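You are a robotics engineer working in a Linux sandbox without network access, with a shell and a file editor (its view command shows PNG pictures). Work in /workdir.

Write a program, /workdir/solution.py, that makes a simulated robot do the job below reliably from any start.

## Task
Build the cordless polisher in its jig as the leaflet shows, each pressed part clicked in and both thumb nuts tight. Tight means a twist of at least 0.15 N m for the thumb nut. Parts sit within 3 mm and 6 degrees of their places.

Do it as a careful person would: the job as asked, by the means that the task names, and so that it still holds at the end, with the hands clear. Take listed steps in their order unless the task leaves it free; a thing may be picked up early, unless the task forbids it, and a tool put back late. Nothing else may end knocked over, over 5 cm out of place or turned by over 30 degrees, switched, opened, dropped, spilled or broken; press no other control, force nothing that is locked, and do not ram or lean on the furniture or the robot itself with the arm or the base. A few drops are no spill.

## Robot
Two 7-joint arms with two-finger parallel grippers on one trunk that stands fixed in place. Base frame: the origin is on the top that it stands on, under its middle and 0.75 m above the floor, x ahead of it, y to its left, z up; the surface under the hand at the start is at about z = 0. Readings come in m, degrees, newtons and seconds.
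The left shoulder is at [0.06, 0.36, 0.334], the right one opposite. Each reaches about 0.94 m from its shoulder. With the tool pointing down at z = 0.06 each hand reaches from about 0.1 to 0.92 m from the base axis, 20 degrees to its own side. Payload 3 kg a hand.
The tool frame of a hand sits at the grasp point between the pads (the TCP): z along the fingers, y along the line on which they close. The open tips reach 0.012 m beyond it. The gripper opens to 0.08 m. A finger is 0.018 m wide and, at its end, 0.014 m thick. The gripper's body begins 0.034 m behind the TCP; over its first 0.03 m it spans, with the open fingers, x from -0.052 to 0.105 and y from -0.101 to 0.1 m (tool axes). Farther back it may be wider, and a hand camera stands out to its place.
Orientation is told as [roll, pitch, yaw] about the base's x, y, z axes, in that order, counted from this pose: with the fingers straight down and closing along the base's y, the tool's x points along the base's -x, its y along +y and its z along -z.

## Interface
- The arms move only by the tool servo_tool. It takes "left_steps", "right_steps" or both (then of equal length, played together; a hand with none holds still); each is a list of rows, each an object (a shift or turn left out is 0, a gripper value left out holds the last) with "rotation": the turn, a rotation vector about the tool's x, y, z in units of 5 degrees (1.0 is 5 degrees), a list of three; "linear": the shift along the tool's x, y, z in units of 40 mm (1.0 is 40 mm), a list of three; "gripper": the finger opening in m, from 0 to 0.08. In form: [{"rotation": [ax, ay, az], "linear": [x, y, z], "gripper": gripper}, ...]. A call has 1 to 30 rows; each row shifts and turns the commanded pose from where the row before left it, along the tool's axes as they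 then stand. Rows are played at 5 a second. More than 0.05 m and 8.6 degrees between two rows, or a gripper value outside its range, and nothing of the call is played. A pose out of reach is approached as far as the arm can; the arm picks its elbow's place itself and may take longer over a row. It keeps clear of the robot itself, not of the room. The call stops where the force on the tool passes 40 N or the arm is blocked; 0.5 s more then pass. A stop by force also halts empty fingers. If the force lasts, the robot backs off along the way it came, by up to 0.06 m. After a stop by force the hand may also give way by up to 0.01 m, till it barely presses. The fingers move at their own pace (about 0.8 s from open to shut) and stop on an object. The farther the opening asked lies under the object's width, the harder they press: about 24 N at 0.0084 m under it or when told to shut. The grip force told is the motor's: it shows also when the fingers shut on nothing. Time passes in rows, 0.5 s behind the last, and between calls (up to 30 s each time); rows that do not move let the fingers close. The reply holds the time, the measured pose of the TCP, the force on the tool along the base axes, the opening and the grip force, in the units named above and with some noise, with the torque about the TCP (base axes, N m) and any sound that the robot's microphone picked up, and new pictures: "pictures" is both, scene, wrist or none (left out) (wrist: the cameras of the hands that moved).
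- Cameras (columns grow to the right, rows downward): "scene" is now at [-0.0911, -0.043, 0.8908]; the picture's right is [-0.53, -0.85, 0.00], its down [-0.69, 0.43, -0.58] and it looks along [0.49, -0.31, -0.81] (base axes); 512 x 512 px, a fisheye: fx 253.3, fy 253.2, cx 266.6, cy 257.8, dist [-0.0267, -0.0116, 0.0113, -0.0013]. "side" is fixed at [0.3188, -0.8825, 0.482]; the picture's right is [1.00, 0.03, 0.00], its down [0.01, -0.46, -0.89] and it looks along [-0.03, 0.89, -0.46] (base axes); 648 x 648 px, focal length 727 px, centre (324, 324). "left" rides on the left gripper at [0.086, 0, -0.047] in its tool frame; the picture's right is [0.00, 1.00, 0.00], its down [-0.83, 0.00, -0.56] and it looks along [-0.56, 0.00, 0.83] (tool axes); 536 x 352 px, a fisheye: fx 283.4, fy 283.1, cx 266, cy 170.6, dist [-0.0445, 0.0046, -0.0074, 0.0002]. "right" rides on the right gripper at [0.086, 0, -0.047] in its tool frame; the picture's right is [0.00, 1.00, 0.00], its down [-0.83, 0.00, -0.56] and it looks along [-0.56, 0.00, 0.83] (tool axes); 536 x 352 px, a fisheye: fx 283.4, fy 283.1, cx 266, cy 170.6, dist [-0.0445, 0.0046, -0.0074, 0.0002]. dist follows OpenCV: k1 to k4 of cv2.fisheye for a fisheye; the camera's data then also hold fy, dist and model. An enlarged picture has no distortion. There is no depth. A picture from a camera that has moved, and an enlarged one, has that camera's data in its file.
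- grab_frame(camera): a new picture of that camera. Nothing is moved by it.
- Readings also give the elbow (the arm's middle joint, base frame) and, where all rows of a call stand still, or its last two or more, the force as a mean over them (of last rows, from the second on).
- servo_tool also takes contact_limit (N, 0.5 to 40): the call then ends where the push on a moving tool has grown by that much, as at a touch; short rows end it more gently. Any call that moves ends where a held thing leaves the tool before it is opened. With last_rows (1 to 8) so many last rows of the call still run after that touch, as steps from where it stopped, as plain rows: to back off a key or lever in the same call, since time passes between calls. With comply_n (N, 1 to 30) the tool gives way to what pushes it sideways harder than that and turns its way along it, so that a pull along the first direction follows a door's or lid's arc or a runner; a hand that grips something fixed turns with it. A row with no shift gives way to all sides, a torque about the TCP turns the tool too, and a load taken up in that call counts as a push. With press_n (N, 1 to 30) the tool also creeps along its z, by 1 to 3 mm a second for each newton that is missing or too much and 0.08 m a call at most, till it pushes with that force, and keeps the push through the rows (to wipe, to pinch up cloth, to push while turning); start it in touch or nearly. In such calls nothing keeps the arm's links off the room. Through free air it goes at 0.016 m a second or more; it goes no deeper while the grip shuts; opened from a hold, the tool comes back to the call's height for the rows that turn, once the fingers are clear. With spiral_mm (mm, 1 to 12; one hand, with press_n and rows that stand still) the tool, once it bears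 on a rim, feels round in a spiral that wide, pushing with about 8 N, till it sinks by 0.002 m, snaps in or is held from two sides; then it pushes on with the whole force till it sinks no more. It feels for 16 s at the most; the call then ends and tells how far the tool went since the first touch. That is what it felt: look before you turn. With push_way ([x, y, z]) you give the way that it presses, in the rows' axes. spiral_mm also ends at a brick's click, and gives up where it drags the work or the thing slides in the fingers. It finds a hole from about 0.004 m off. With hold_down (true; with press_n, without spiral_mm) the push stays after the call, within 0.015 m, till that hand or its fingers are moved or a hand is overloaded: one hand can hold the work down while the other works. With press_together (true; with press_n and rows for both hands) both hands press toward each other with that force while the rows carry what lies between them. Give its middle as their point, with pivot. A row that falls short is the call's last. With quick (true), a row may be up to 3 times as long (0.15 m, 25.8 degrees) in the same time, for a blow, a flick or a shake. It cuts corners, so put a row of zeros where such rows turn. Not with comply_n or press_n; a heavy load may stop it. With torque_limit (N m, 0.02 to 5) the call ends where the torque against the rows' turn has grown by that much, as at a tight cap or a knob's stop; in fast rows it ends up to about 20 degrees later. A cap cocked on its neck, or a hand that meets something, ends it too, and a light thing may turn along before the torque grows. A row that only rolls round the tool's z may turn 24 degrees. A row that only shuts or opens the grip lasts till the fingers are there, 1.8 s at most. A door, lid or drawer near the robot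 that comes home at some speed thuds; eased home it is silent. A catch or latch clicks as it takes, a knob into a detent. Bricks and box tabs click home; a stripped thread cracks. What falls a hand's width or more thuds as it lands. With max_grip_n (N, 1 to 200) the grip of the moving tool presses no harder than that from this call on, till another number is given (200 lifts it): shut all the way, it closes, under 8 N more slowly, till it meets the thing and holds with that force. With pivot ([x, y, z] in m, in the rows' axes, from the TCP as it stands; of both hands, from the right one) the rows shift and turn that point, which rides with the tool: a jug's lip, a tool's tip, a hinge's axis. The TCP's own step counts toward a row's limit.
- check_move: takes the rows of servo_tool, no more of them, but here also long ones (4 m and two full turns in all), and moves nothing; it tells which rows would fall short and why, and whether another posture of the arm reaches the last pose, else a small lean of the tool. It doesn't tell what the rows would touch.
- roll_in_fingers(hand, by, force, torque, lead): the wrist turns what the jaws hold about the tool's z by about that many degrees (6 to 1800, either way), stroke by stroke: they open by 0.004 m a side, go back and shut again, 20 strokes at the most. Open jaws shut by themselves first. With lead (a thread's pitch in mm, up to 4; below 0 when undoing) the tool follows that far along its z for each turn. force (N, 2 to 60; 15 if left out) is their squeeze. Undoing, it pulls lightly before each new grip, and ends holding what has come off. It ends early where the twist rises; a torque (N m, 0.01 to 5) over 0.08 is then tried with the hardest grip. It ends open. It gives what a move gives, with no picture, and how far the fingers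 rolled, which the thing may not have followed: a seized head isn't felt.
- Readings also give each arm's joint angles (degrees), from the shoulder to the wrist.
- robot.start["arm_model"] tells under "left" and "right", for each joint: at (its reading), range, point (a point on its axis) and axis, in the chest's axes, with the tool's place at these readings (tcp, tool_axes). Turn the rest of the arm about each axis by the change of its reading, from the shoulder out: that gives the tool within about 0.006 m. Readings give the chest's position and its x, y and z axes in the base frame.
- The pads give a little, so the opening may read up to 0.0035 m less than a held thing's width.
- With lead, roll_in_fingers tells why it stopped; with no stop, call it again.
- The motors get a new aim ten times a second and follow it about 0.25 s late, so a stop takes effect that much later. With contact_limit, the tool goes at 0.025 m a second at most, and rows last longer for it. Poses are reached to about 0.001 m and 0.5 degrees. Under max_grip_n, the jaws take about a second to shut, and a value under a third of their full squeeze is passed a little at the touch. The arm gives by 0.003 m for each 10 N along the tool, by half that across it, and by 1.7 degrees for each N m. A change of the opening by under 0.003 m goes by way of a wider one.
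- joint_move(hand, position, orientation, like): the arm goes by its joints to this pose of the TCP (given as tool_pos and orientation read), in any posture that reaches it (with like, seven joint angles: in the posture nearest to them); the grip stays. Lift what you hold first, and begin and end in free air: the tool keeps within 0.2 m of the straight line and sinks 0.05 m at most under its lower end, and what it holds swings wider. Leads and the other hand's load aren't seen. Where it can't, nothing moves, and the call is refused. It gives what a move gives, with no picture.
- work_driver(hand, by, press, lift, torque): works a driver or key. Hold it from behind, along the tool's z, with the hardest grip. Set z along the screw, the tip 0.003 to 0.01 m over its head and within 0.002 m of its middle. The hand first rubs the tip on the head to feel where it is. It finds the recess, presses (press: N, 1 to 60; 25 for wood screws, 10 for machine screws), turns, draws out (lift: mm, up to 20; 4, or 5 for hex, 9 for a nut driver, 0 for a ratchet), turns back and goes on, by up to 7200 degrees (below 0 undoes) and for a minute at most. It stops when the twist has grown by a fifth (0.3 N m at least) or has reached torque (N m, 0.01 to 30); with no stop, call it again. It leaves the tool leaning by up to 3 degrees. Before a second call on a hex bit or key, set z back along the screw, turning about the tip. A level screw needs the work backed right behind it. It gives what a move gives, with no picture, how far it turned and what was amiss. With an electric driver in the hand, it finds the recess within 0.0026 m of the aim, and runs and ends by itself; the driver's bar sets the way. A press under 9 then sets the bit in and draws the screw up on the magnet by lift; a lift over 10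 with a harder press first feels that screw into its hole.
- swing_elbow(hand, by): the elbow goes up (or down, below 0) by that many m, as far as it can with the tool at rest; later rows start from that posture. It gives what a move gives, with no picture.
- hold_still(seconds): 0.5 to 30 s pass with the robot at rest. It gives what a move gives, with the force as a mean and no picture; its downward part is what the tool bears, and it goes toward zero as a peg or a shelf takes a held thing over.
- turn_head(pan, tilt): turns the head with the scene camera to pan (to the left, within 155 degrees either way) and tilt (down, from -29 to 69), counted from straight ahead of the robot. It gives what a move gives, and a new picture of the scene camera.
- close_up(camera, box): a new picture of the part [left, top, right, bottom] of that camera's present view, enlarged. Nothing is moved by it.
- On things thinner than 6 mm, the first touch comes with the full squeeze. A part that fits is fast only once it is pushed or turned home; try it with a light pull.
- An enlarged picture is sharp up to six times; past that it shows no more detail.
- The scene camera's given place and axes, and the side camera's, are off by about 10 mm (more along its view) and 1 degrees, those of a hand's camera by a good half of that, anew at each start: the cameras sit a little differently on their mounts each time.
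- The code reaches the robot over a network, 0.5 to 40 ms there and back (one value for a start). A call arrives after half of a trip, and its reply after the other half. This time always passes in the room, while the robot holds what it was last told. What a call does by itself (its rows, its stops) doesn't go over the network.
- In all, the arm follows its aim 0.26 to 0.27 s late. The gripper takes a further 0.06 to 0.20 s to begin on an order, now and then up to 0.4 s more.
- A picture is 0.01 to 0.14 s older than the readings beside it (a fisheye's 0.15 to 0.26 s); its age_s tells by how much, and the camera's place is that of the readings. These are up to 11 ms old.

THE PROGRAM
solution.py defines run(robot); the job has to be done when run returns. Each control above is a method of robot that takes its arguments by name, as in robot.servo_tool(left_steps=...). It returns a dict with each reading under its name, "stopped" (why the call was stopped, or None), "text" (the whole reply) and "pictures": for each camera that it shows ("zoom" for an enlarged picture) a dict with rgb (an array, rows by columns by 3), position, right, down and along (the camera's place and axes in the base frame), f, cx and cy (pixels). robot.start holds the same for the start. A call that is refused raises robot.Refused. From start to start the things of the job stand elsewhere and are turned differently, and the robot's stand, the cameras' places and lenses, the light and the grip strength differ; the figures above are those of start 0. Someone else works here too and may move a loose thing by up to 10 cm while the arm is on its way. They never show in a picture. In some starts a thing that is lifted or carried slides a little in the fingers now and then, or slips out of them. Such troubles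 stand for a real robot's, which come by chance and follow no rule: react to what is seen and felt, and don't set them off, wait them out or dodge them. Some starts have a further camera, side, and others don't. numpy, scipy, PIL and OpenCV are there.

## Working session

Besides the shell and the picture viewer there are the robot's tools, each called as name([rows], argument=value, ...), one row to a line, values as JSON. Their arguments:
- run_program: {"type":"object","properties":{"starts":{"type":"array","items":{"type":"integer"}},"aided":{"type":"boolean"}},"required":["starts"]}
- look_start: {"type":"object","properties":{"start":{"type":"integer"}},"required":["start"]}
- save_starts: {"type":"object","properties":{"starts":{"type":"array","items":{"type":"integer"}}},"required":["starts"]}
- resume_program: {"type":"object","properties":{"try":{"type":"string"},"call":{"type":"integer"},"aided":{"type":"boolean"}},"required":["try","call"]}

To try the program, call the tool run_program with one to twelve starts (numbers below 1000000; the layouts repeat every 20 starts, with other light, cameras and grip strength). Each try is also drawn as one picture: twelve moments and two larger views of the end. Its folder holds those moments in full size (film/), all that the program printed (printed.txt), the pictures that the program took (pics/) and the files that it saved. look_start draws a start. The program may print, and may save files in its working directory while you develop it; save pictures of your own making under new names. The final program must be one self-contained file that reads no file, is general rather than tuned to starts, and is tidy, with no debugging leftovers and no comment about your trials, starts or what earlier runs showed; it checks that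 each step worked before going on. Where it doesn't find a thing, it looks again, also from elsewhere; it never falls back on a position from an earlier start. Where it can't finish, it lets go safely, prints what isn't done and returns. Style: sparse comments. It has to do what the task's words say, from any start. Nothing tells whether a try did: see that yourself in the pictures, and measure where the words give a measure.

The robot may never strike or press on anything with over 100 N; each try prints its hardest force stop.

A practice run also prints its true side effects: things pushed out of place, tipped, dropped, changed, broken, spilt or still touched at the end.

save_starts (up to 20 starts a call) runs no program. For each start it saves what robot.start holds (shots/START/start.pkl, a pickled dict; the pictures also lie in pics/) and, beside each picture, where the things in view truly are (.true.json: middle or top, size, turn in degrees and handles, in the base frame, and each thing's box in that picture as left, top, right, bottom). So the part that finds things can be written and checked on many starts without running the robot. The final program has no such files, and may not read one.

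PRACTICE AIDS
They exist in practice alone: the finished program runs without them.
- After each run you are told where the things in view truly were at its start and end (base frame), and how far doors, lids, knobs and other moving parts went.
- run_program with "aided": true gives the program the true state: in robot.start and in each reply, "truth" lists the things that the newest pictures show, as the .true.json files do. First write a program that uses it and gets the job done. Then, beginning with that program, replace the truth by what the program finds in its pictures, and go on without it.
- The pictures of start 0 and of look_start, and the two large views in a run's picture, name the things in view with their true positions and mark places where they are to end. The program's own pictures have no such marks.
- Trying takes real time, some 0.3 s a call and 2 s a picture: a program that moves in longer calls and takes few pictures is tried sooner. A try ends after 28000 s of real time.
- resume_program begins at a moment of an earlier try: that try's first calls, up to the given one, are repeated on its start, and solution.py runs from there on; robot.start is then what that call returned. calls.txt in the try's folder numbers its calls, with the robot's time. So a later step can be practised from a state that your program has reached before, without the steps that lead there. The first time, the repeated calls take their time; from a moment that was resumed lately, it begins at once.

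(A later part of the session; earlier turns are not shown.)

```bash
cd /workdir; cat dev/p1_vision.py
```

```text
"""Builds the cordless polisher. Lengths are in mm and angles in degrees, in the base frame."""
from dataclasses import dataclass
from itertools import permutations, product

import cv2
import numpy as np
from scipy.spatial.transform import Rotation as Rot

UP = np.array([0.0, 0.0, 1.0])
DOWN = np.diag([-1.0, 1.0, -1.0])
CAMERA_AT = np.array([86.0, 0.0, -47.0])
CAMERA_AXES = np.array([[0, 1, 0], [-0.8262, 0, -0.5633], [-0.5633, 0, 0.8262]]).T


# ---------------------------------------------------------------- geometry

def rot(axes, angles):
    return Rot.from_euler(axes, angles, degrees=True).as_matrix()


def pose(position, axes=np.eye(3)):
    T = np.eye(4)
    T[:3, :3], T[:3, 3] = axes, position
    return T


def flat(position, yaw=0.0):
    return pose(position, rot('z', yaw))


def apply(T, points):
    return np.asarray(points, float) @ T[:3, :3].T + T[:3, 3]


def heading(T):
    return np.degrees(np.arctan2(T[1, 0], T[0, 0]))


def nudged(T, x, axes=np.eye(3)):
    turn = Rot.from_rotvec(axes @ np.radians(x[3:6])).as_matrix()
    return pose(T[:3, 3] + axes @ x[:3], turn @ T[:3, :3])


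def wrap(angle, period=360):
    return (angle + period / 2) % period - period / 2


def outline(length, width, corner, z, u=0.0):
    """A rounded rectangle, counter-clockwise."""
    a = np.radians(np.linspace(0, 90, 13) + np.arange(0, 360, 90)[:, None])
    mid = np.array([[1, 1], [-1, 1], [-1, -1], [1, -1]]) * [length / 2 - corner, width / 2 - corner]
    x, y = mid[:, :1] + corner * np.cos(a), mid[:, 1:] + corner * np.sin(a)
    return np.c_[x.ravel() + u, y.ravel(), np.full(a.size, float(z))]


def circle(radius, z, u=0.0):
    return outline(2 * radius, 2 * radius, radius, z, u)


def lathe(*profile, u=0.0):
    return np.vstack([circle(r, z, u) for r, z in profile])


def block(length, width, height, corner, fillet):
    levels = [(fillet, 0), (0.3 * fillet, 0.3 * fillet), (0, fillet)]
    levels += [(inset, height - z) for inset, z in levels]
    return np.vstack([outline(length - 2 * i, width - 2 * i, max(corner - i, 0.01), z) for i, z in levels])


def trace(loop, step=None, count=None, measure=None):
    """Evenly spaced points and directions along a closed line."""
    measure = loop if measure is None else measure
    lengths = np.linalg.norm(np.roll(measure, -1, 0) - measure, axis=1)
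    ends = np.cumsum(lengths)
    count = count or max(20, int(ends[-1] / step))
    at = (np.arange(count) + 0.5) * ends[-1] / count
    i = np.searchsorted(ends, at)
    side = (np.roll(loop, -1, 0) - loop)[i]
    points = loop[i] + side * (1 - (ends[i] - at) / lengths[i])[:, None]
    return np.c_[points, side / np.linalg.norm(side, axis=1)[:, None]]


def fill(length, width, z, u=0.0, step=2.0):
    x, y = (np.linspace(-s / 2, s / 2, int(s / step) + 2) for s in (length, width))
    return np.array([[a + u, b, z] for a in x for b in y])


def band(inner, outer, z):
    return np.vstack([trace(circle(r, z), count=24)[:, :3] for r in np.linspace(inner, outer, 3)])


# ---------------------------------------------------------------- what things look like

class Shape:
    """Convex solids give silhouettes, lines are sharp edges, rims and face serve the coarse search."""

    def __init__(self, solids=(), lines=(), rims=(), face=None, colour=None, period=0, tint=None, pin=False):
        self.pin = pin
        self.solids, self.face, self.colour, self.period, self.tint = solids, face, colour, period, tint
        step = 3.0 if tint is not None else 1.5
        self.lines = np.vstack([trace(line, step) for line in lines] + [np.zeros((0, 6))])
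        self.rims = [trace(rim, 1.0) for rim in rims]

    def edges(self, view, T):
        found = [self.lines]
        for solid in self.solids:
            uv = view.project(apply(T, solid))
            hull = cv2.convexHull(uv.astype(np.float32), returnPoints=False)[:, 0]
            count = int(np.clip(np.ptp(solid, axis=0).sum() * 1.3, 40, 200))
            edges = trace(solid[hull], count=count, measure=uv[hull])
            found.append(edges[edges[:, 2] > solid[0, 2] + 0.1] if self.pin else edges)
        return np.vstack(found)


POCKETS = {'motor': (63, 44, 28), 'speed': (0, 18, 36), 'switch': (-27, 16, 24), 'battery': (-78, 68, 38)}
SPINDLE_U, STUD_US = 110.0, (31.2, -124.0)
HOLES = [(SPINDLE_U, 4.5), (STUD_US[0], 3.6), (0.0, 3.5), (-27.0, 3.5), (STUD_US[1], 3.6)]
RIM_Z, FLOOR_Z, LID_Z = 13.0, 4.0, 37.0


def housing_shape():
    """The wall tops of the lower shell; each line has its brighter side on the left."""
    lines = [outline(274, 56, 14, RIM_Z), outline(268, 50, 11, RIM_Z)[::-1],
             circle(16.5, 10, SPINDLE_U), circle(13.25, 10, SPINDLE_U)[::-1]]
    for u, length, width in POCKETS.values():
        lines += [outline(length + 5.7, width + 5.7, 0.1, 11, u),
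                  outline(length + 0.85, width + 0.85, 0.1, 11, u)[::-1]]
    return Shape(lines=lines, period=360, tint=np.array([1.0, 0.0, -0.4]))


def motor_solids():
    a = np.radians(np.arange(0, 360, 7.5))

    def rings(radius, *us):
        return np.vstack([np.c_[a * 0 + u, radius * np.cos(a), np.clip(11 + radius * np.sin(a), 0, 22)] for u in us])
    return [rings(14, -22, 22)], rings(4, 22, 32)


def stem(bottom):
    return lathe((2.8, bottom), (2.8, 42.3), (2.1, 43))


HOUSING = housing_shape()
SPINDLE_PIN = Shape([lathe((4, 50), (4, 61.3), (3, 62.3))], pin=True)
STUD_PIN = Shape([lathe((3, 38), (3, 46), (2, 47))], pin=True)
STEM_PIN = Shape([lathe((2.8, 38), (2.8, 46.3), (2.1, 47))], pin=True)
PLATE_PIN = Shape([lathe((25, 65), (25, 70), (24.3, 71))])
HOLE = Shape(rims=[circle(3.7, 24)], face=band(0.5, 2.2, 24), colour='black')
SHAPES = {
    'bearing': Shape([lathe((13, 0), (13, 11))], [circle(r, 11) for r in (11, 8.8, 6.9)],
                     [circle(r, 11) for r in (13, 11, 8.8, 6.9)], band(7.5, 12.5, 11), 'grey'),
    'spindle': Shape([lathe((4, 16), (4, 57), (3, 58))], [], [circle(12.6, 16), circle(3.8, 57.5)],
                     band(6, 11, 16), 'brass'),
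    'bush': Shape([lathe((9, 0), (9, 12))], [circle(4.4, 12), circle(9, 12)], [circle(9, 12), circle(4.4, 12)],
                  band(5.3, 8.2, 12), 'white'),
    'motor': Shape(motor_solids()[0], [], [outline(44, 26, 2, 17)], fill(34, 14, 22, 3), 'grey', 360),
    'switch': Shape([block(16, 24, 20, 0.8, 0.8), stem(20)], [], [outline(16, 24, 0.8, 19.7)],
                    fill(13, 21, 20), 'black', 180),
    'speed': Shape([block(18, 36, 22, 0.8, 0.8), stem(22)], [], [outline(18, 36, 0.8, 21.7)],
                   fill(15, 33, 22), 'green', 180),
    'battery': Shape([block(68, 38, 20, 2, 2)], [], [outline(67.5, 37.5, 2, 19.2)],
                     fill(64, 34, 20, step=4), 'blue', 180),
    'lid': Shape([block(274, 56, 24, 14, 0.5)], [circle(r, 24, u) for u, r in HOLES], [],
                 fill(250, 44, 24, step=10), 'black', 360),
    'nut': Shape([lathe((9.7, 0), (9.7, 11.5), (9.2, 12))], [circle(3.2, 12)], [circle(9.5, 12), circle(3.2, 12)],
                 band(4.2, 8.5, 12), 'brass'),
    'button': Shape([lathe((8.2, 0), (8.2, 10.8), (6.8, 12))], [], [circle(8, 11)], band(1.5, 6.2, 12), 'red'),
    'wheel': Shape([lathe((7.8, 0), (7.8, 10), (6.8, 11))], [], [circle(7.5, 10.5)], band(1.5, 6, 11), 'yellow'),
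    'ring': Shape([lathe((16, 0), (16, 12))], [circle(4.3, 12), circle(16, 12)], [circle(16, 12), circle(4.3, 12)],
                  band(6, 14.5, 12), 'grey'),
    'plate': Shape([lathe((25, 15), (25, 20), (24.3, 21)), lathe((4, 21), (4, 26), (3, 27))], [], [circle(25, 20)], band(8, 23, 21), 'blue'),
    'pad': Shape([lathe((25, 0), (25, 8), (28, 18), (25.5, 22))], [], [circle(27.5, 19)], band(5, 24, 22), 'yellow'),
}
HUES = {'red': (0, 14), 'orange': (21, 10), 'brass': (40, 14), 'yellow': (50, 12), 'green': (125, 35),
        'blue': (220, 25)}


def likeness(rgb, colour):
    """How well colours (1 = the mat) match a named colour, from 0 to 1."""
    hue, saturation, value = np.moveaxis(cv2.cvtColor(rgb.astype(np.float32), cv2.COLOR_RGB2HSV), -1, 0)
    if colour in HUES:
        middle, spread = HUES[colour]
        return np.clip((saturation - 0.12) / 0.25, 0, 1) * np.clip(2 - abs(wrap(hue - middle)) / spread * 1.3, 0, 1)
    plain = np.clip((0.42 - saturation * np.minimum(1, value / 0.4)) / 0.2, 0, 1)
    if colour == 'black':
        return plain * np.clip((0.85 - value) / 0.3, 0, 1)
    return plain * np.clip((value - 0.6) / 0.4, 0, 1) if colour == 'white' else plain


# ---------------------------------------------------------------- pictures

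def sample(image, uv):
    uv = np.clip(uv, -5, 5000).astype(np.float32)
    return cv2.remap(image, uv[..., 0], uv[..., 1], cv2.INTER_LINEAR, borderMode=cv2.BORDER_REPLICATE)


def to_pixels(lens, d):
    x, y, z = d[..., 0], d[..., 1], d[..., 2]
    if lens.get('model') == 'fisheye':
        r = np.hypot(x, y) + 1e-9
        t = np.arctan2(r, z)
        scale = t * (1 + sum(k * t ** (2 * i + 2) for i, k in enumerate(lens['dist']))) / r
    else:
        scale = 1 / np.maximum(z, 1.0)
    return np.stack([lens['cx'] + lens['f'] * scale * x, lens['cy'] + lens.get('fy', lens['f']) * scale * y], -1)


class View:
    """A picture with its camera. `mount` corrects the camera's place and axes, `white` is the mat's colour."""

    def __init__(self, picture, tcp=None, mount=np.zeros(6), white=None):
        self.lens = picture
        axes = Rot.from_matrix(np.stack([picture[k] for k in ('right', 'down', 'along')], 1)).as_matrix()
        self.tool = None if tcp is None else pose(tcp, axes @ CAMERA_AXES.T)
        self.given = pose(np.array(picture['position']) * 1000 if tcp is None else apply(self.tool, CAMERA_AT), axes)
        self.remount(mount)
        self.white = white
        self.image = cv2.GaussianBlur(np.sqrt(picture['rgb'].astype(np.float32) / 255), (0, 0), 1.0)
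        self.noise = float(np.median(np.linalg.norm(np.diff(self.image, axis=1), axis=2)))

    def remount(self, mount):
        self.camera = nudged(self.given, mount, self.given[:3, :3])

    def project(self, points):
        return to_pixels(self.lens, (points - self.camera[:3, 3]) @ self.camera[:3, :3])

    def holds(self, uv, margin=2):
        return ((uv > margin) & (uv < np.array(self.image.shape[1::-1]) - 1 - margin)).all(-1)

    def scale(self, point):
        return self.lens['f'] / max((point - self.camera[:3, 3]) @ self.camera[:3, 2], 20)

    def colours(self, points):
        uv = self.project(points)
        uv = uv[self.holds(uv)]
        return sample(self.image, uv[None])[0] ** 2 if len(uv) else np.zeros((0, 3))

    def share(self, points, colour):
        rgb = self.colours(points)
        return float(likeness(rgb[None] / self.white, colour).mean()) if len(rgb) else 0.0

    def plan(self, corner, size, z, density):
        """The picture laid flat on the plane at height z, and where it has data."""
        x, y = np.meshgrid(corner[0] + np.arange(size) / density, corner[1] + np.arange(size) / density)
        uv = self.project(np.stack([x, y, np.full_like(x, z)], -1))
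        blur = 0.4 * self.scale(np.r_[corner + size / density / 2, z]) / density
        image = cv2.GaussianBlur(self.image, (0, 0), min(blur, 4)) if blur > 1 else self.image
        return sample(image, uv), self.holds(uv).astype(np.float32)


# ---------------------------------------------------------------- fitting shapes to edges

class Match:
    """For each edge point of a shape, the nearest picture edge across it."""

    def __init__(self, view, shape, T, reach):
        edges = shape.edges(view, T)
        self.view, self.scale = view, view.scale(T[:3, 3] + 10 * T[:3, 2])
        reach = max(reach * self.scale, 2.0)
        uv = view.project(apply(T, edges[:, :3]))
        inside = view.holds(uv, reach + 2)
        self.seen = inside.mean()
        self.points, uv = edges[inside, :3], uv[inside]
        along = view.project(apply(T, self.points + 0.1 * edges[inside, 3:])) - uv
        along /= np.linalg.norm(along, axis=1, keepdims=True) + 1e-12
        self.normal = along[:, ::-1] * [1, -1]
        self.target, self.weight = uv, np.zeros(len(uv))
        if not len(uv):
            return
        s = np.arange(-np.ceil(reach) - 1, np.ceil(reach) + 1.01, 0.5)
        line = uv[:, None] + s[None, :, None] * self.normal[:, None]
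        strip = sum(sample(view.image, line + k * along[:, None]) for k in (-2, 0, 2)) / 3
        slope, s = strip[:, 2:] - strip[:, :-2], s[1:-1]
        slope = np.linalg.norm(slope, axis=2) if shape.tint is None else slope @ shape.tint
        a, b, c = slope[:, :-2], slope[:, 1:-1], slope[:, 2:]
        merit = ((b >= a) & (b > c)) * np.sqrt(np.maximum(b, 0)) * np.exp(-0.5 * (s[1:-1] / (0.6 * reach)) ** 2)
        best = np.arange(len(uv)), merit.argmax(1)
        a, b, c = a[best], b[best], c[best]
        shift = s[1:-1][best[1]] + 0.25 * (a - c) / np.minimum(a - 2 * b + c, -1e-9)
        self.weight = (merit[best] > 0) * np.clip(b / (2 * view.noise + 0.003) - 0.7, 0, 1)
        self.target = uv + np.where(self.weight > 0, shift, 0)[:, None] * self.normal

    def errors(self, T):
        """Distances from the edges, in units of what a good fit may leave."""
        off = ((self.view.project(apply(T, self.points)) - self.target) * self.normal).sum(1)
        return off / np.hypot(0.5, 0.12 * self.scale)

    def support(self, T):
        return self.weight * np.clip(2.5 - abs(self.errors(T)), 0, 1)


def solve(errors, weights, x, spread, soft):
    """A few robust Gauss-Newton steps; `spread` is how far each parameter is expected to lie from zero."""
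    free = np.flatnonzero(spread)
    prior = np.diag(1.0 / np.asarray(spread, float)[free] ** 2)
    x = x.copy()
    for _ in range(3):
        e = errors(x)
        J = np.stack([(errors(x + 0.01 * np.eye(len(x))[i]) - e) / 0.01 for i in free], 1)
        w = weights / (1 + (e / soft) ** 2)
        x[free] -= np.linalg.solve(J.T @ (J * w[:, None]) + prior, J.T @ (w * e) + prior @ x[free])
    return x


def fit(views, shape, T, spread, reaches=(2.5, 1.8, 1.2, 0.8, 0.5, 0.5), axes=np.eye(3)):
    """Moves a shape onto the edges in the views. Gives its pose and the share of its edges that were found."""
    x = np.zeros(6)
    for reach in reaches:
        matches = [Match(view, shape, nudged(T, x, axes), reach) for view in views]
        if max(m.seen for m in matches) < 0.15:
            return T, 0.0
        x = solve(lambda x: np.concatenate([m.errors(nudged(T, x, axes)) for m in matches]),
                  np.concatenate([m.weight for m in matches]), x, spread, 1 + 2 * (reach - 0.5))
    T = nudged(T, x, axes)
    return T, float(np.concatenate([m.support(T) for m in matches]).mean())


def calibrate(views, poses, z=None):
    """Finds a hand camera's mount together with the housing, from the housing's pose in each single view."""
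    T = flat(np.mean([p[:3, 3] for p in poses], 0), heading(poses[0]))
    T[2, 3] = T[2, 3] if z is None else z
    x, spread = np.zeros(12), [6, 6, 6, 0.8, 0.8, 0.8, 50, 50, 8 * (z is None), 0, 0, 20]
    for view in views:
        view.remount(x[:6])
    for reach in (0.8, 1.5, 1.0, 0.7, 0.5, 0.5):
        matches = [Match(view, HOUSING, p, reach) for view, p in zip(views, poses)]

        def errors(x):
            for view in views:
                view.remount(x[:6])
            return np.concatenate([m.errors(nudged(T, x[6:])) for m in matches])
        for soft in (1000, 5, 1) if not x.any() else (1,):
            x = solve(errors, np.concatenate([m.weight for m in matches]), x, spread, soft)
        errors(x)
        poses = [nudged(T, x[6:])] * len(views)
    return x[:6], poses[0], [float(m.support(poses[0]).mean()) for m in matches]


# ---------------------------------------------------------------- searching

def stamp(points, values, yaw, density, half):
    kernel = np.zeros((2 * half + 1, 2 * half + 1), np.float32)
    i, j = np.round(points[:, :2] @ rot('z', yaw)[:2, :2].T * density).astype(int).T + half
    np.add.at(kernel, (j, i), values)
    return kernel


def peaks(score, count, apart):
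    tops = score == cv2.dilate(score, np.ones((apart, apart), np.uint8))
    j, i = np.nonzero(tops & (score > 0))
    order = np.argsort(-score[j, i])[:count]
    return zip(j[order], i[order])


def scan(view, shape, middle, reach, count=4):
    """Likely poses of a part standing within reach of `middle`, at that height, best first."""
    radius = max(np.hypot(*rim[:, :2].T).max() for rim in shape.rims)
    density = 1.5 if radius < 20 or reach < 50 else 1.0
    half, size = int(radius * density) + 2, int(2 * (reach + radius) * density)
    corner = middle[:2] - size / density / 2
    fields = {}
    for z in {rim[0, 2] for rim in shape.rims}:
        image, valid = view.plan(corner, size, middle[2] + z, density)
        gx, gy = (cv2.Sobel(image, -1, *d, scale=0.125) for d in ((1, 0), (0, 1)))
        gain = valid / ((gx * gx + gy * gy).sum(2) + 0.02 ** 2)
        fields[z] = (gy * gy - gx * gx).sum(2) * gain, -2 * (gx * gy).sum(2) * gain
    image, valid = view.plan(corner, size, middle[2] + shape.face[0, 2], density)
    colour = likeness(image ** 2 / view.white, shape.colour) * valid
    yaws = np.arange(0, 180, min(10, 150 / radius / density)) if shape.period else [0.0]
    best, best_yaw = np.zeros((size, size), np.float32), np.zeros((size, size))

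    def gather(field, points, values, yaw):
        return cv2.filter2D(field, -1, stamp(points, values, yaw, density, half), borderType=cv2.BORDER_CONSTANT)
    for yaw in yaws:
        score = 0
        for z, (cos, sin) in fields.items():
            rims = [rim for rim in shape.rims if rim[0, 2] == z]
            weight = np.concatenate([np.full(len(rim), 1 / len(rim) / len(shape.rims)) for rim in rims])
            rims = np.vstack(rims)
            twice = 2 * (np.arctan2(rims[:, 4], rims[:, 3]) + np.radians(yaw))
            score = score + gather(cos, rims, weight * np.cos(twice), yaw) + gather(sin, rims, weight * np.sin(twice), yaw)
        score *= 0.15 + gather(colour, shape.face, 1 / len(shape.face), yaw)
        best_yaw[score > best] = yaw
        best = np.maximum(best, score)
    return [flat(np.r_[corner + np.array([i, j]) / density, middle[2]], best_yaw[j, i])
            for j, i in peaks(best, count, 9)]


def lid_guesses(view, middle, reach):
    """Poses of the top shell that put its holes on dark spots."""
    spots = np.array([T[:3, 3] for T in scan(view, HOLE, middle, reach + 130, 14)]).reshape(-1, 3)
    holes = np.array([[u, 0, 0] for u, _ in HOLES])
    guesses = []
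    for a, b in permutations(spots, 2):
        for i, j in ((0, 1), (1, 2), (2, 3), (1, 3), (3, 4)):
            span = holes[i, 0] - holes[j, 0]
            if abs(np.linalg.norm(a - b) - span) < 1 + 0.04 * span:
                way = (a - b) / np.linalg.norm(a - b)
                T = flat((a + b - way * (holes[i, 0] + holes[j, 0])) / 2, np.degrees(np.arctan2(way[1], way[0])))
                off = np.linalg.norm(apply(T, holes)[:, None] - spots, axis=2).min(1)
                guesses.append((np.clip(1.3 - off / 4, 0, 1).sum() + view.share(apply(T, SHAPES['lid'].face), 'black'), T))
    return [T for _, T in sorted(guesses, key=lambda g: -g[0])[:4]]


def appearance(view, kind, T):
    """How well the colours at a pose suit a part."""
    shape = SHAPES[kind]
    suit = min(1.0, view.share(apply(T, shape.face), shape.colour) / 0.5)
    if kind == 'motor':
        suit *= 0.5 + 0.5 * view.share(apply(T, fill(2, 12, 22, -19.5)), 'black') - \
            0.4 * view.share(apply(T, fill(2, 12, 22, 19.5)), 'black')
    return suit


def find(view, kind, middle, reach, expected=None):
    """Candidates for a part near `middle` as (merit, pose), best first."""
    shape = SHAPES[kind]
    guesses = lid_guesses(view, middle, reach) if kind == 'lid' else scan(view, shape, middle, reach)
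    if kind == 'motor':
        guesses += [T @ flat([0, 0, 0], 180) for T in guesses]
    found = []
    for T in guesses + ([] if expected is None else [expected]):
        T, support = fit([view], shape, T, [5, 5, 0, 0, 0, 8 if shape.period else 0])
        seen = Match(view, shape, T, 0.5).seen
        found.append((support * appearance(view, kind, T) * min(1, seen / (0.5 if kind == 'lid' else 0.95)), T))
    return sorted(found, key=lambda f: -f[0])


def find_housing(view, guess, reach=35, density=1.2):
    """The housing's pose in one view of a hand camera, trying both ends, and how well it fits."""
    size, half = int(2 * (145 + reach) * density), int(145 * density)
    corner = guess[:2, 3] - size / density / 2
    lines, tries = HOUSING.lines, []
    for dz in (-12, -6, 0, 6, 12):
        image, valid = view.plan(corner, size, guess[2, 3] + 12 + dz, density)
        gx, gy = (np.tanh(cv2.Sobel((image @ HOUSING.tint).astype(np.float32), -1, *d) * 4) * valid
                  for d in ((1, 0), (0, 1)))
        for yaw in heading(guess) + np.r_[-4.5:4.6:1.5, 175.5:184.6:1.5]:
            tx, ty = (lines[:, 3:5] @ rot('z', yaw)[:2, :2].T).T
            score = sum(cv2.matchTemplate(g, stamp(lines, v, yaw, density, half), cv2.TM_CCORR)
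                        for g, v in ((gx, -ty), (gy, tx)))
            _, top, _, at = cv2.minMaxLoc(score)
            tries.append((top, flat(np.r_[corner + (np.array(at) + half) / density, guess[2, 3] + dz], yaw)))
    fits = [fit([view], HOUSING, T, [5, 5, 8, 1, 1, 3], (1.8, 1.5, 1.2, 0.8, 0.5))
            for _, T in sorted(tries, key=lambda t: -t[0])[:3]]
    return max(fits, key=lambda f: f[1])


def spot_housing(view):
    """The rough pose of the long orange shell in a head picture, or None."""
    corner, density = np.array([0.0, -500.0]), 0.5
    image, valid = view.plan(corner, 500, 17, density)
    rgb = image ** 2
    mask = (likeness(rgb / np.median(rgb, axis=(0, 1)) * np.median(rgb), 'orange') * valid > 0.75).astype(np.uint8)
    mask = cv2.morphologyEx(mask, cv2.MORPH_CLOSE, np.ones((3, 3), np.uint8))
    found = []
    for contour in cv2.findContours(mask, cv2.RETR_EXTERNAL, cv2.CHAIN_APPROX_SIMPLE)[0]:
        middle, sides, angle = cv2.minAreaRect(contour)
        misfit = abs(max(sides) / density - 278) / 40 + abs(min(sides) / density - 62) / 25
        if misfit < 1.3 and cv2.contourArea(contour) > 0.65 * sides[0] * sides[1]:
            found.append((misfit, flat(np.r_[corner + np.array(middle) / density, 5], angle + 90 * (sides[0] < sides[1]))))
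    return min(found, key=lambda f: f[0])[1] if found else None
```

```bash
cd /workdir; cat dev/p2_arm.py
```

```text
# ---------------------------------------------------------------- the arms

TIP = 12.2
HAND_BOXES = [(32, 32, 101), (52, 0, 35), (0, 105, 18)]  # behind, ahead, aside; all from 34 above the TCP


class Trouble(Exception):
    pass


def hand_pose(position, yaw, lean=0.0):
    return pose(position, rot('ZY', [yaw, lean]) @ DOWN)


def moved(T, shift):
    return pose(T[:3, 3] + shift, T[:3, :3])


def at_height(T, z):
    return moved(T, (z - T[2, 3]) * UP)


def clearance(tool, opening, points):
    """The least distance from the open hand, or from its way down, to any of the points."""
    x, y, z = apply(np.linalg.inv(tool), points).T
    y = abs(y)
    boxes = [(b, a, -w, w, -34) for b, a, w in HAND_BOXES]
    boxes += [(w, w, opening / 2, opening / 2 + t, end) for w, t, end in ((9, 15, TIP), (10, 20, -4), (11, 27, -16))]
    gaps = [np.linalg.norm(np.maximum([np.maximum(-behind - x, x - ahead), np.maximum(near - y, y - far), z - end], 0), axis=0)
            for behind, ahead, near, far, end in boxes]
    return float(np.min(gaps))


class Link:
    """The robot, its latest readings and the clicks that it has heard."""

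    def __init__(self, robot):
        self.robot, self.reply = robot, dict(robot.start)
        self.snaps = self.pops = 0

    def __call__(self, control, **arguments):
        DEV.count += 1  #DEV
        try:
            reply = getattr(self.robot, control)(**arguments)
        except self.robot.Refused as refusal:
            raise Trouble(f'{control} was refused: {refusal}')
        self.reply.update(reply)
        for line in reply['text'].splitlines():
            if line.startswith('heard'):
                self.snaps += line.count('snap')
                self.pops += line.count('pop')
                log('   ***', line)  #DEV
        DEV.note(self, control, arguments, reply)  #DEV
        return reply


class Arm:
    """Each arm works across the robot's middle, as neither can reach down beside its own foot."""

    def __init__(self, link, hand):
        self.link, self.hand = link, hand
        self.side = 1 if hand == 'right' else -1
        self.foot = np.array([60.0, -360.0 * self.side])
        self.lens = link.robot.start['pictures'][hand]
        self.mount, self.white, self.housing = np.zeros(6), None, None

    def reading(self, name):
        return np.array(self.link.reply[f'{self.hand}_{name}'], float)

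    @property
    def tool(self):
        return pose(self.reading('tool_pos') * 1000, rot('xyz', self.reading('orientation')) @ DOWN)

    @property
    def gap(self):
        return float(self.reading('finger_gap')) * 1000

    def unwound(self, yaw):
        return self.side * (wrap(self.side * yaw - 95) + 95)

    def angles(self, T):
        yaw, lean, roll = Rot.from_matrix(T[:3, :3] @ DOWN).as_euler('ZYX', degrees=True)
        return np.array([self.unwound(yaw), lean, roll])

    def bearing(self, point):
        """The direction from the arm's foot to a point, counted toward the far side."""
        return np.degrees(np.arctan2(self.side * (point[1] - self.foot[1]), point[0] - self.foot[0]))

    def rows(self, goals, step=40.0, turn=8.0):
        rows, T = [], self.tool
        for goal in goals:
            start, a, b = T[:3, 3], self.angles(T), self.angles(goal)
            count = int(np.ceil(max(np.linalg.norm(goal[:3, 3] - start) / step, np.linalg.norm(b - a) / turn, 1)))
            for k in np.arange(1, count + 1) / count:
                after = pose(start + k * (goal[:3, 3] - start), rot('ZYX', a + k * (b - a)) @ DOWN)
                change, T = np.linalg.inv(T) @ after, after
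                rows.append({'linear': (change[:3, 3] / 40).tolist(),
                             'rotation': (Rot.from_matrix(change[:3, :3]).as_rotvec(degrees=True) / 5).tolist()})
        return rows

    def plumb(self, drop, step):
        """Rows straight down (up below 0) that leave the rest of the commanded pose alone."""
        count = int(np.ceil(abs(drop) / step))
        return [{'linear': (-self.tool[2, :3] * drop / count / 40).tolist()} for _ in range(count)]

    def play(self, rows, **options):
        """Plays rows. True if a touch or a twist that was asked for ended them; other stops are trouble."""
        for i in range(0, len(rows), 30):
            stopped = self.link('servo_tool', **{f'{self.hand}_steps': rows[i:i + 30]}, **options)['stopped']
            if stopped and (not options or any(word in stopped for word in ('left the', 'slipped', 'blocked'))):
                raise Trouble(stopped)
            if stopped:
                return True
        return False

    def reaches(self, goals):
        return 'every row is in reach' in self.link('check_move', **{f'{self.hand}_steps': self.rows(goals, 120, 40)})['text']

    def move(self, *goals, step=40.0, opening=None, rest=0):
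        rows = self.rows(goals, step)
        if opening is not None:
            rows[0]['gripper'] = min(opening, 80) / 1000
        self.play(rows + [{}] * rest)
        if np.linalg.norm(self.tool[:3, 3] - goals[-1][:3, 3]) > 12:
            raise Trouble('the arm fell short')

    def settle(self, goal, points=((0, 0, TIP),), within=0.3):
        """Corrects the pose until the given points of the tool are over their places."""
        for tries_left in range(5, -1, -1):
            off = apply(goal, points) - apply(self.tool, points)
            if abs(off).max() > 8:
                raise Trouble('the arm fell short')
            if not tries_left or np.hypot(*off[:, :2].T).max() < within + 0.06 * (5 - tries_left):
                log('   settle', 5 - tries_left, off.ravel())  #DEV
                return
            self.play([{name: [0.7 * v for v in values] for name, values in row.items()} for row in self.rows([goal])])

    def descend(self, z, limit, step=1.5):
        """Goes straight down to a height. True if it met something on the way."""
        drop = self.tool[2, 3] - z
        return drop > 0.1 and self.play(self.plumb(drop, step), contact_limit=limit)

    def rise(self, z, gently=0.0):
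        height = z - self.tool[2, 3]
        if height > 1:
            gently = min(gently, height)
            self.play(self.plumb(-gently, 5) + self.plumb(gently - height, 30))

    def grip(self, opening):
        self.play([{'gripper': min(opening, 80) / 1000}])

    def holds(self, width):
        return abs(self.gap - width + 1) < 4 and self.reading('gripper_force') > 3

    def swing(self, T, like):
        self.link('joint_move', hand=self.hand, position=(T[:3, 3] / 1000).tolist(), like=like,
                  orientation=Rot.from_matrix(T[:3, :3] @ DOWN).as_euler('xyz', degrees=True).tolist())

    def come(self, z):
        """Goes over the work with the elbow up."""
        T = hand_pose([300, 130 * self.side, z], 90 * self.side)
        turn = self.bearing(T[:3, 3])
        self.swing(T, [turn, 5, 0, 122, 0, 53, turn - 90])

    def park(self):
        self.swing(hand_pose([200, -800 * self.side, 500], 0), [0, -36, -53, 111, -28, 92, -48])

    def picture(self, u, v, half):
        height, width = self.lens['rgb'].shape[:2]
        u, v = int(np.clip(u, half, width - half)), int(np.clip(v, half, height - half))
        reply = self.link('close_up', camera=self.hand, box=[u - half, v - half, u + half, v + half])
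        view = View(reply['pictures']['zoom'], self.tool[:3, 3], self.mount, self.white)
        DEV.keep(self, view)  #DEV
        return view

    def look(self, point, radius):
        """An enlarged picture of what lies within `radius` of a point."""
        d = apply(np.linalg.inv(self.tool @ nudged(pose(CAMERA_AT, CAMERA_AXES), self.mount, CAMERA_AXES)), point)
        return self.picture(*to_pixels(self.lens, d), int(np.clip(self.lens['f'] * radius / np.linalg.norm(d), 45, 140)))

    def look_around(self):
        return self.picture(self.lens['cx'], 0, 140)
```

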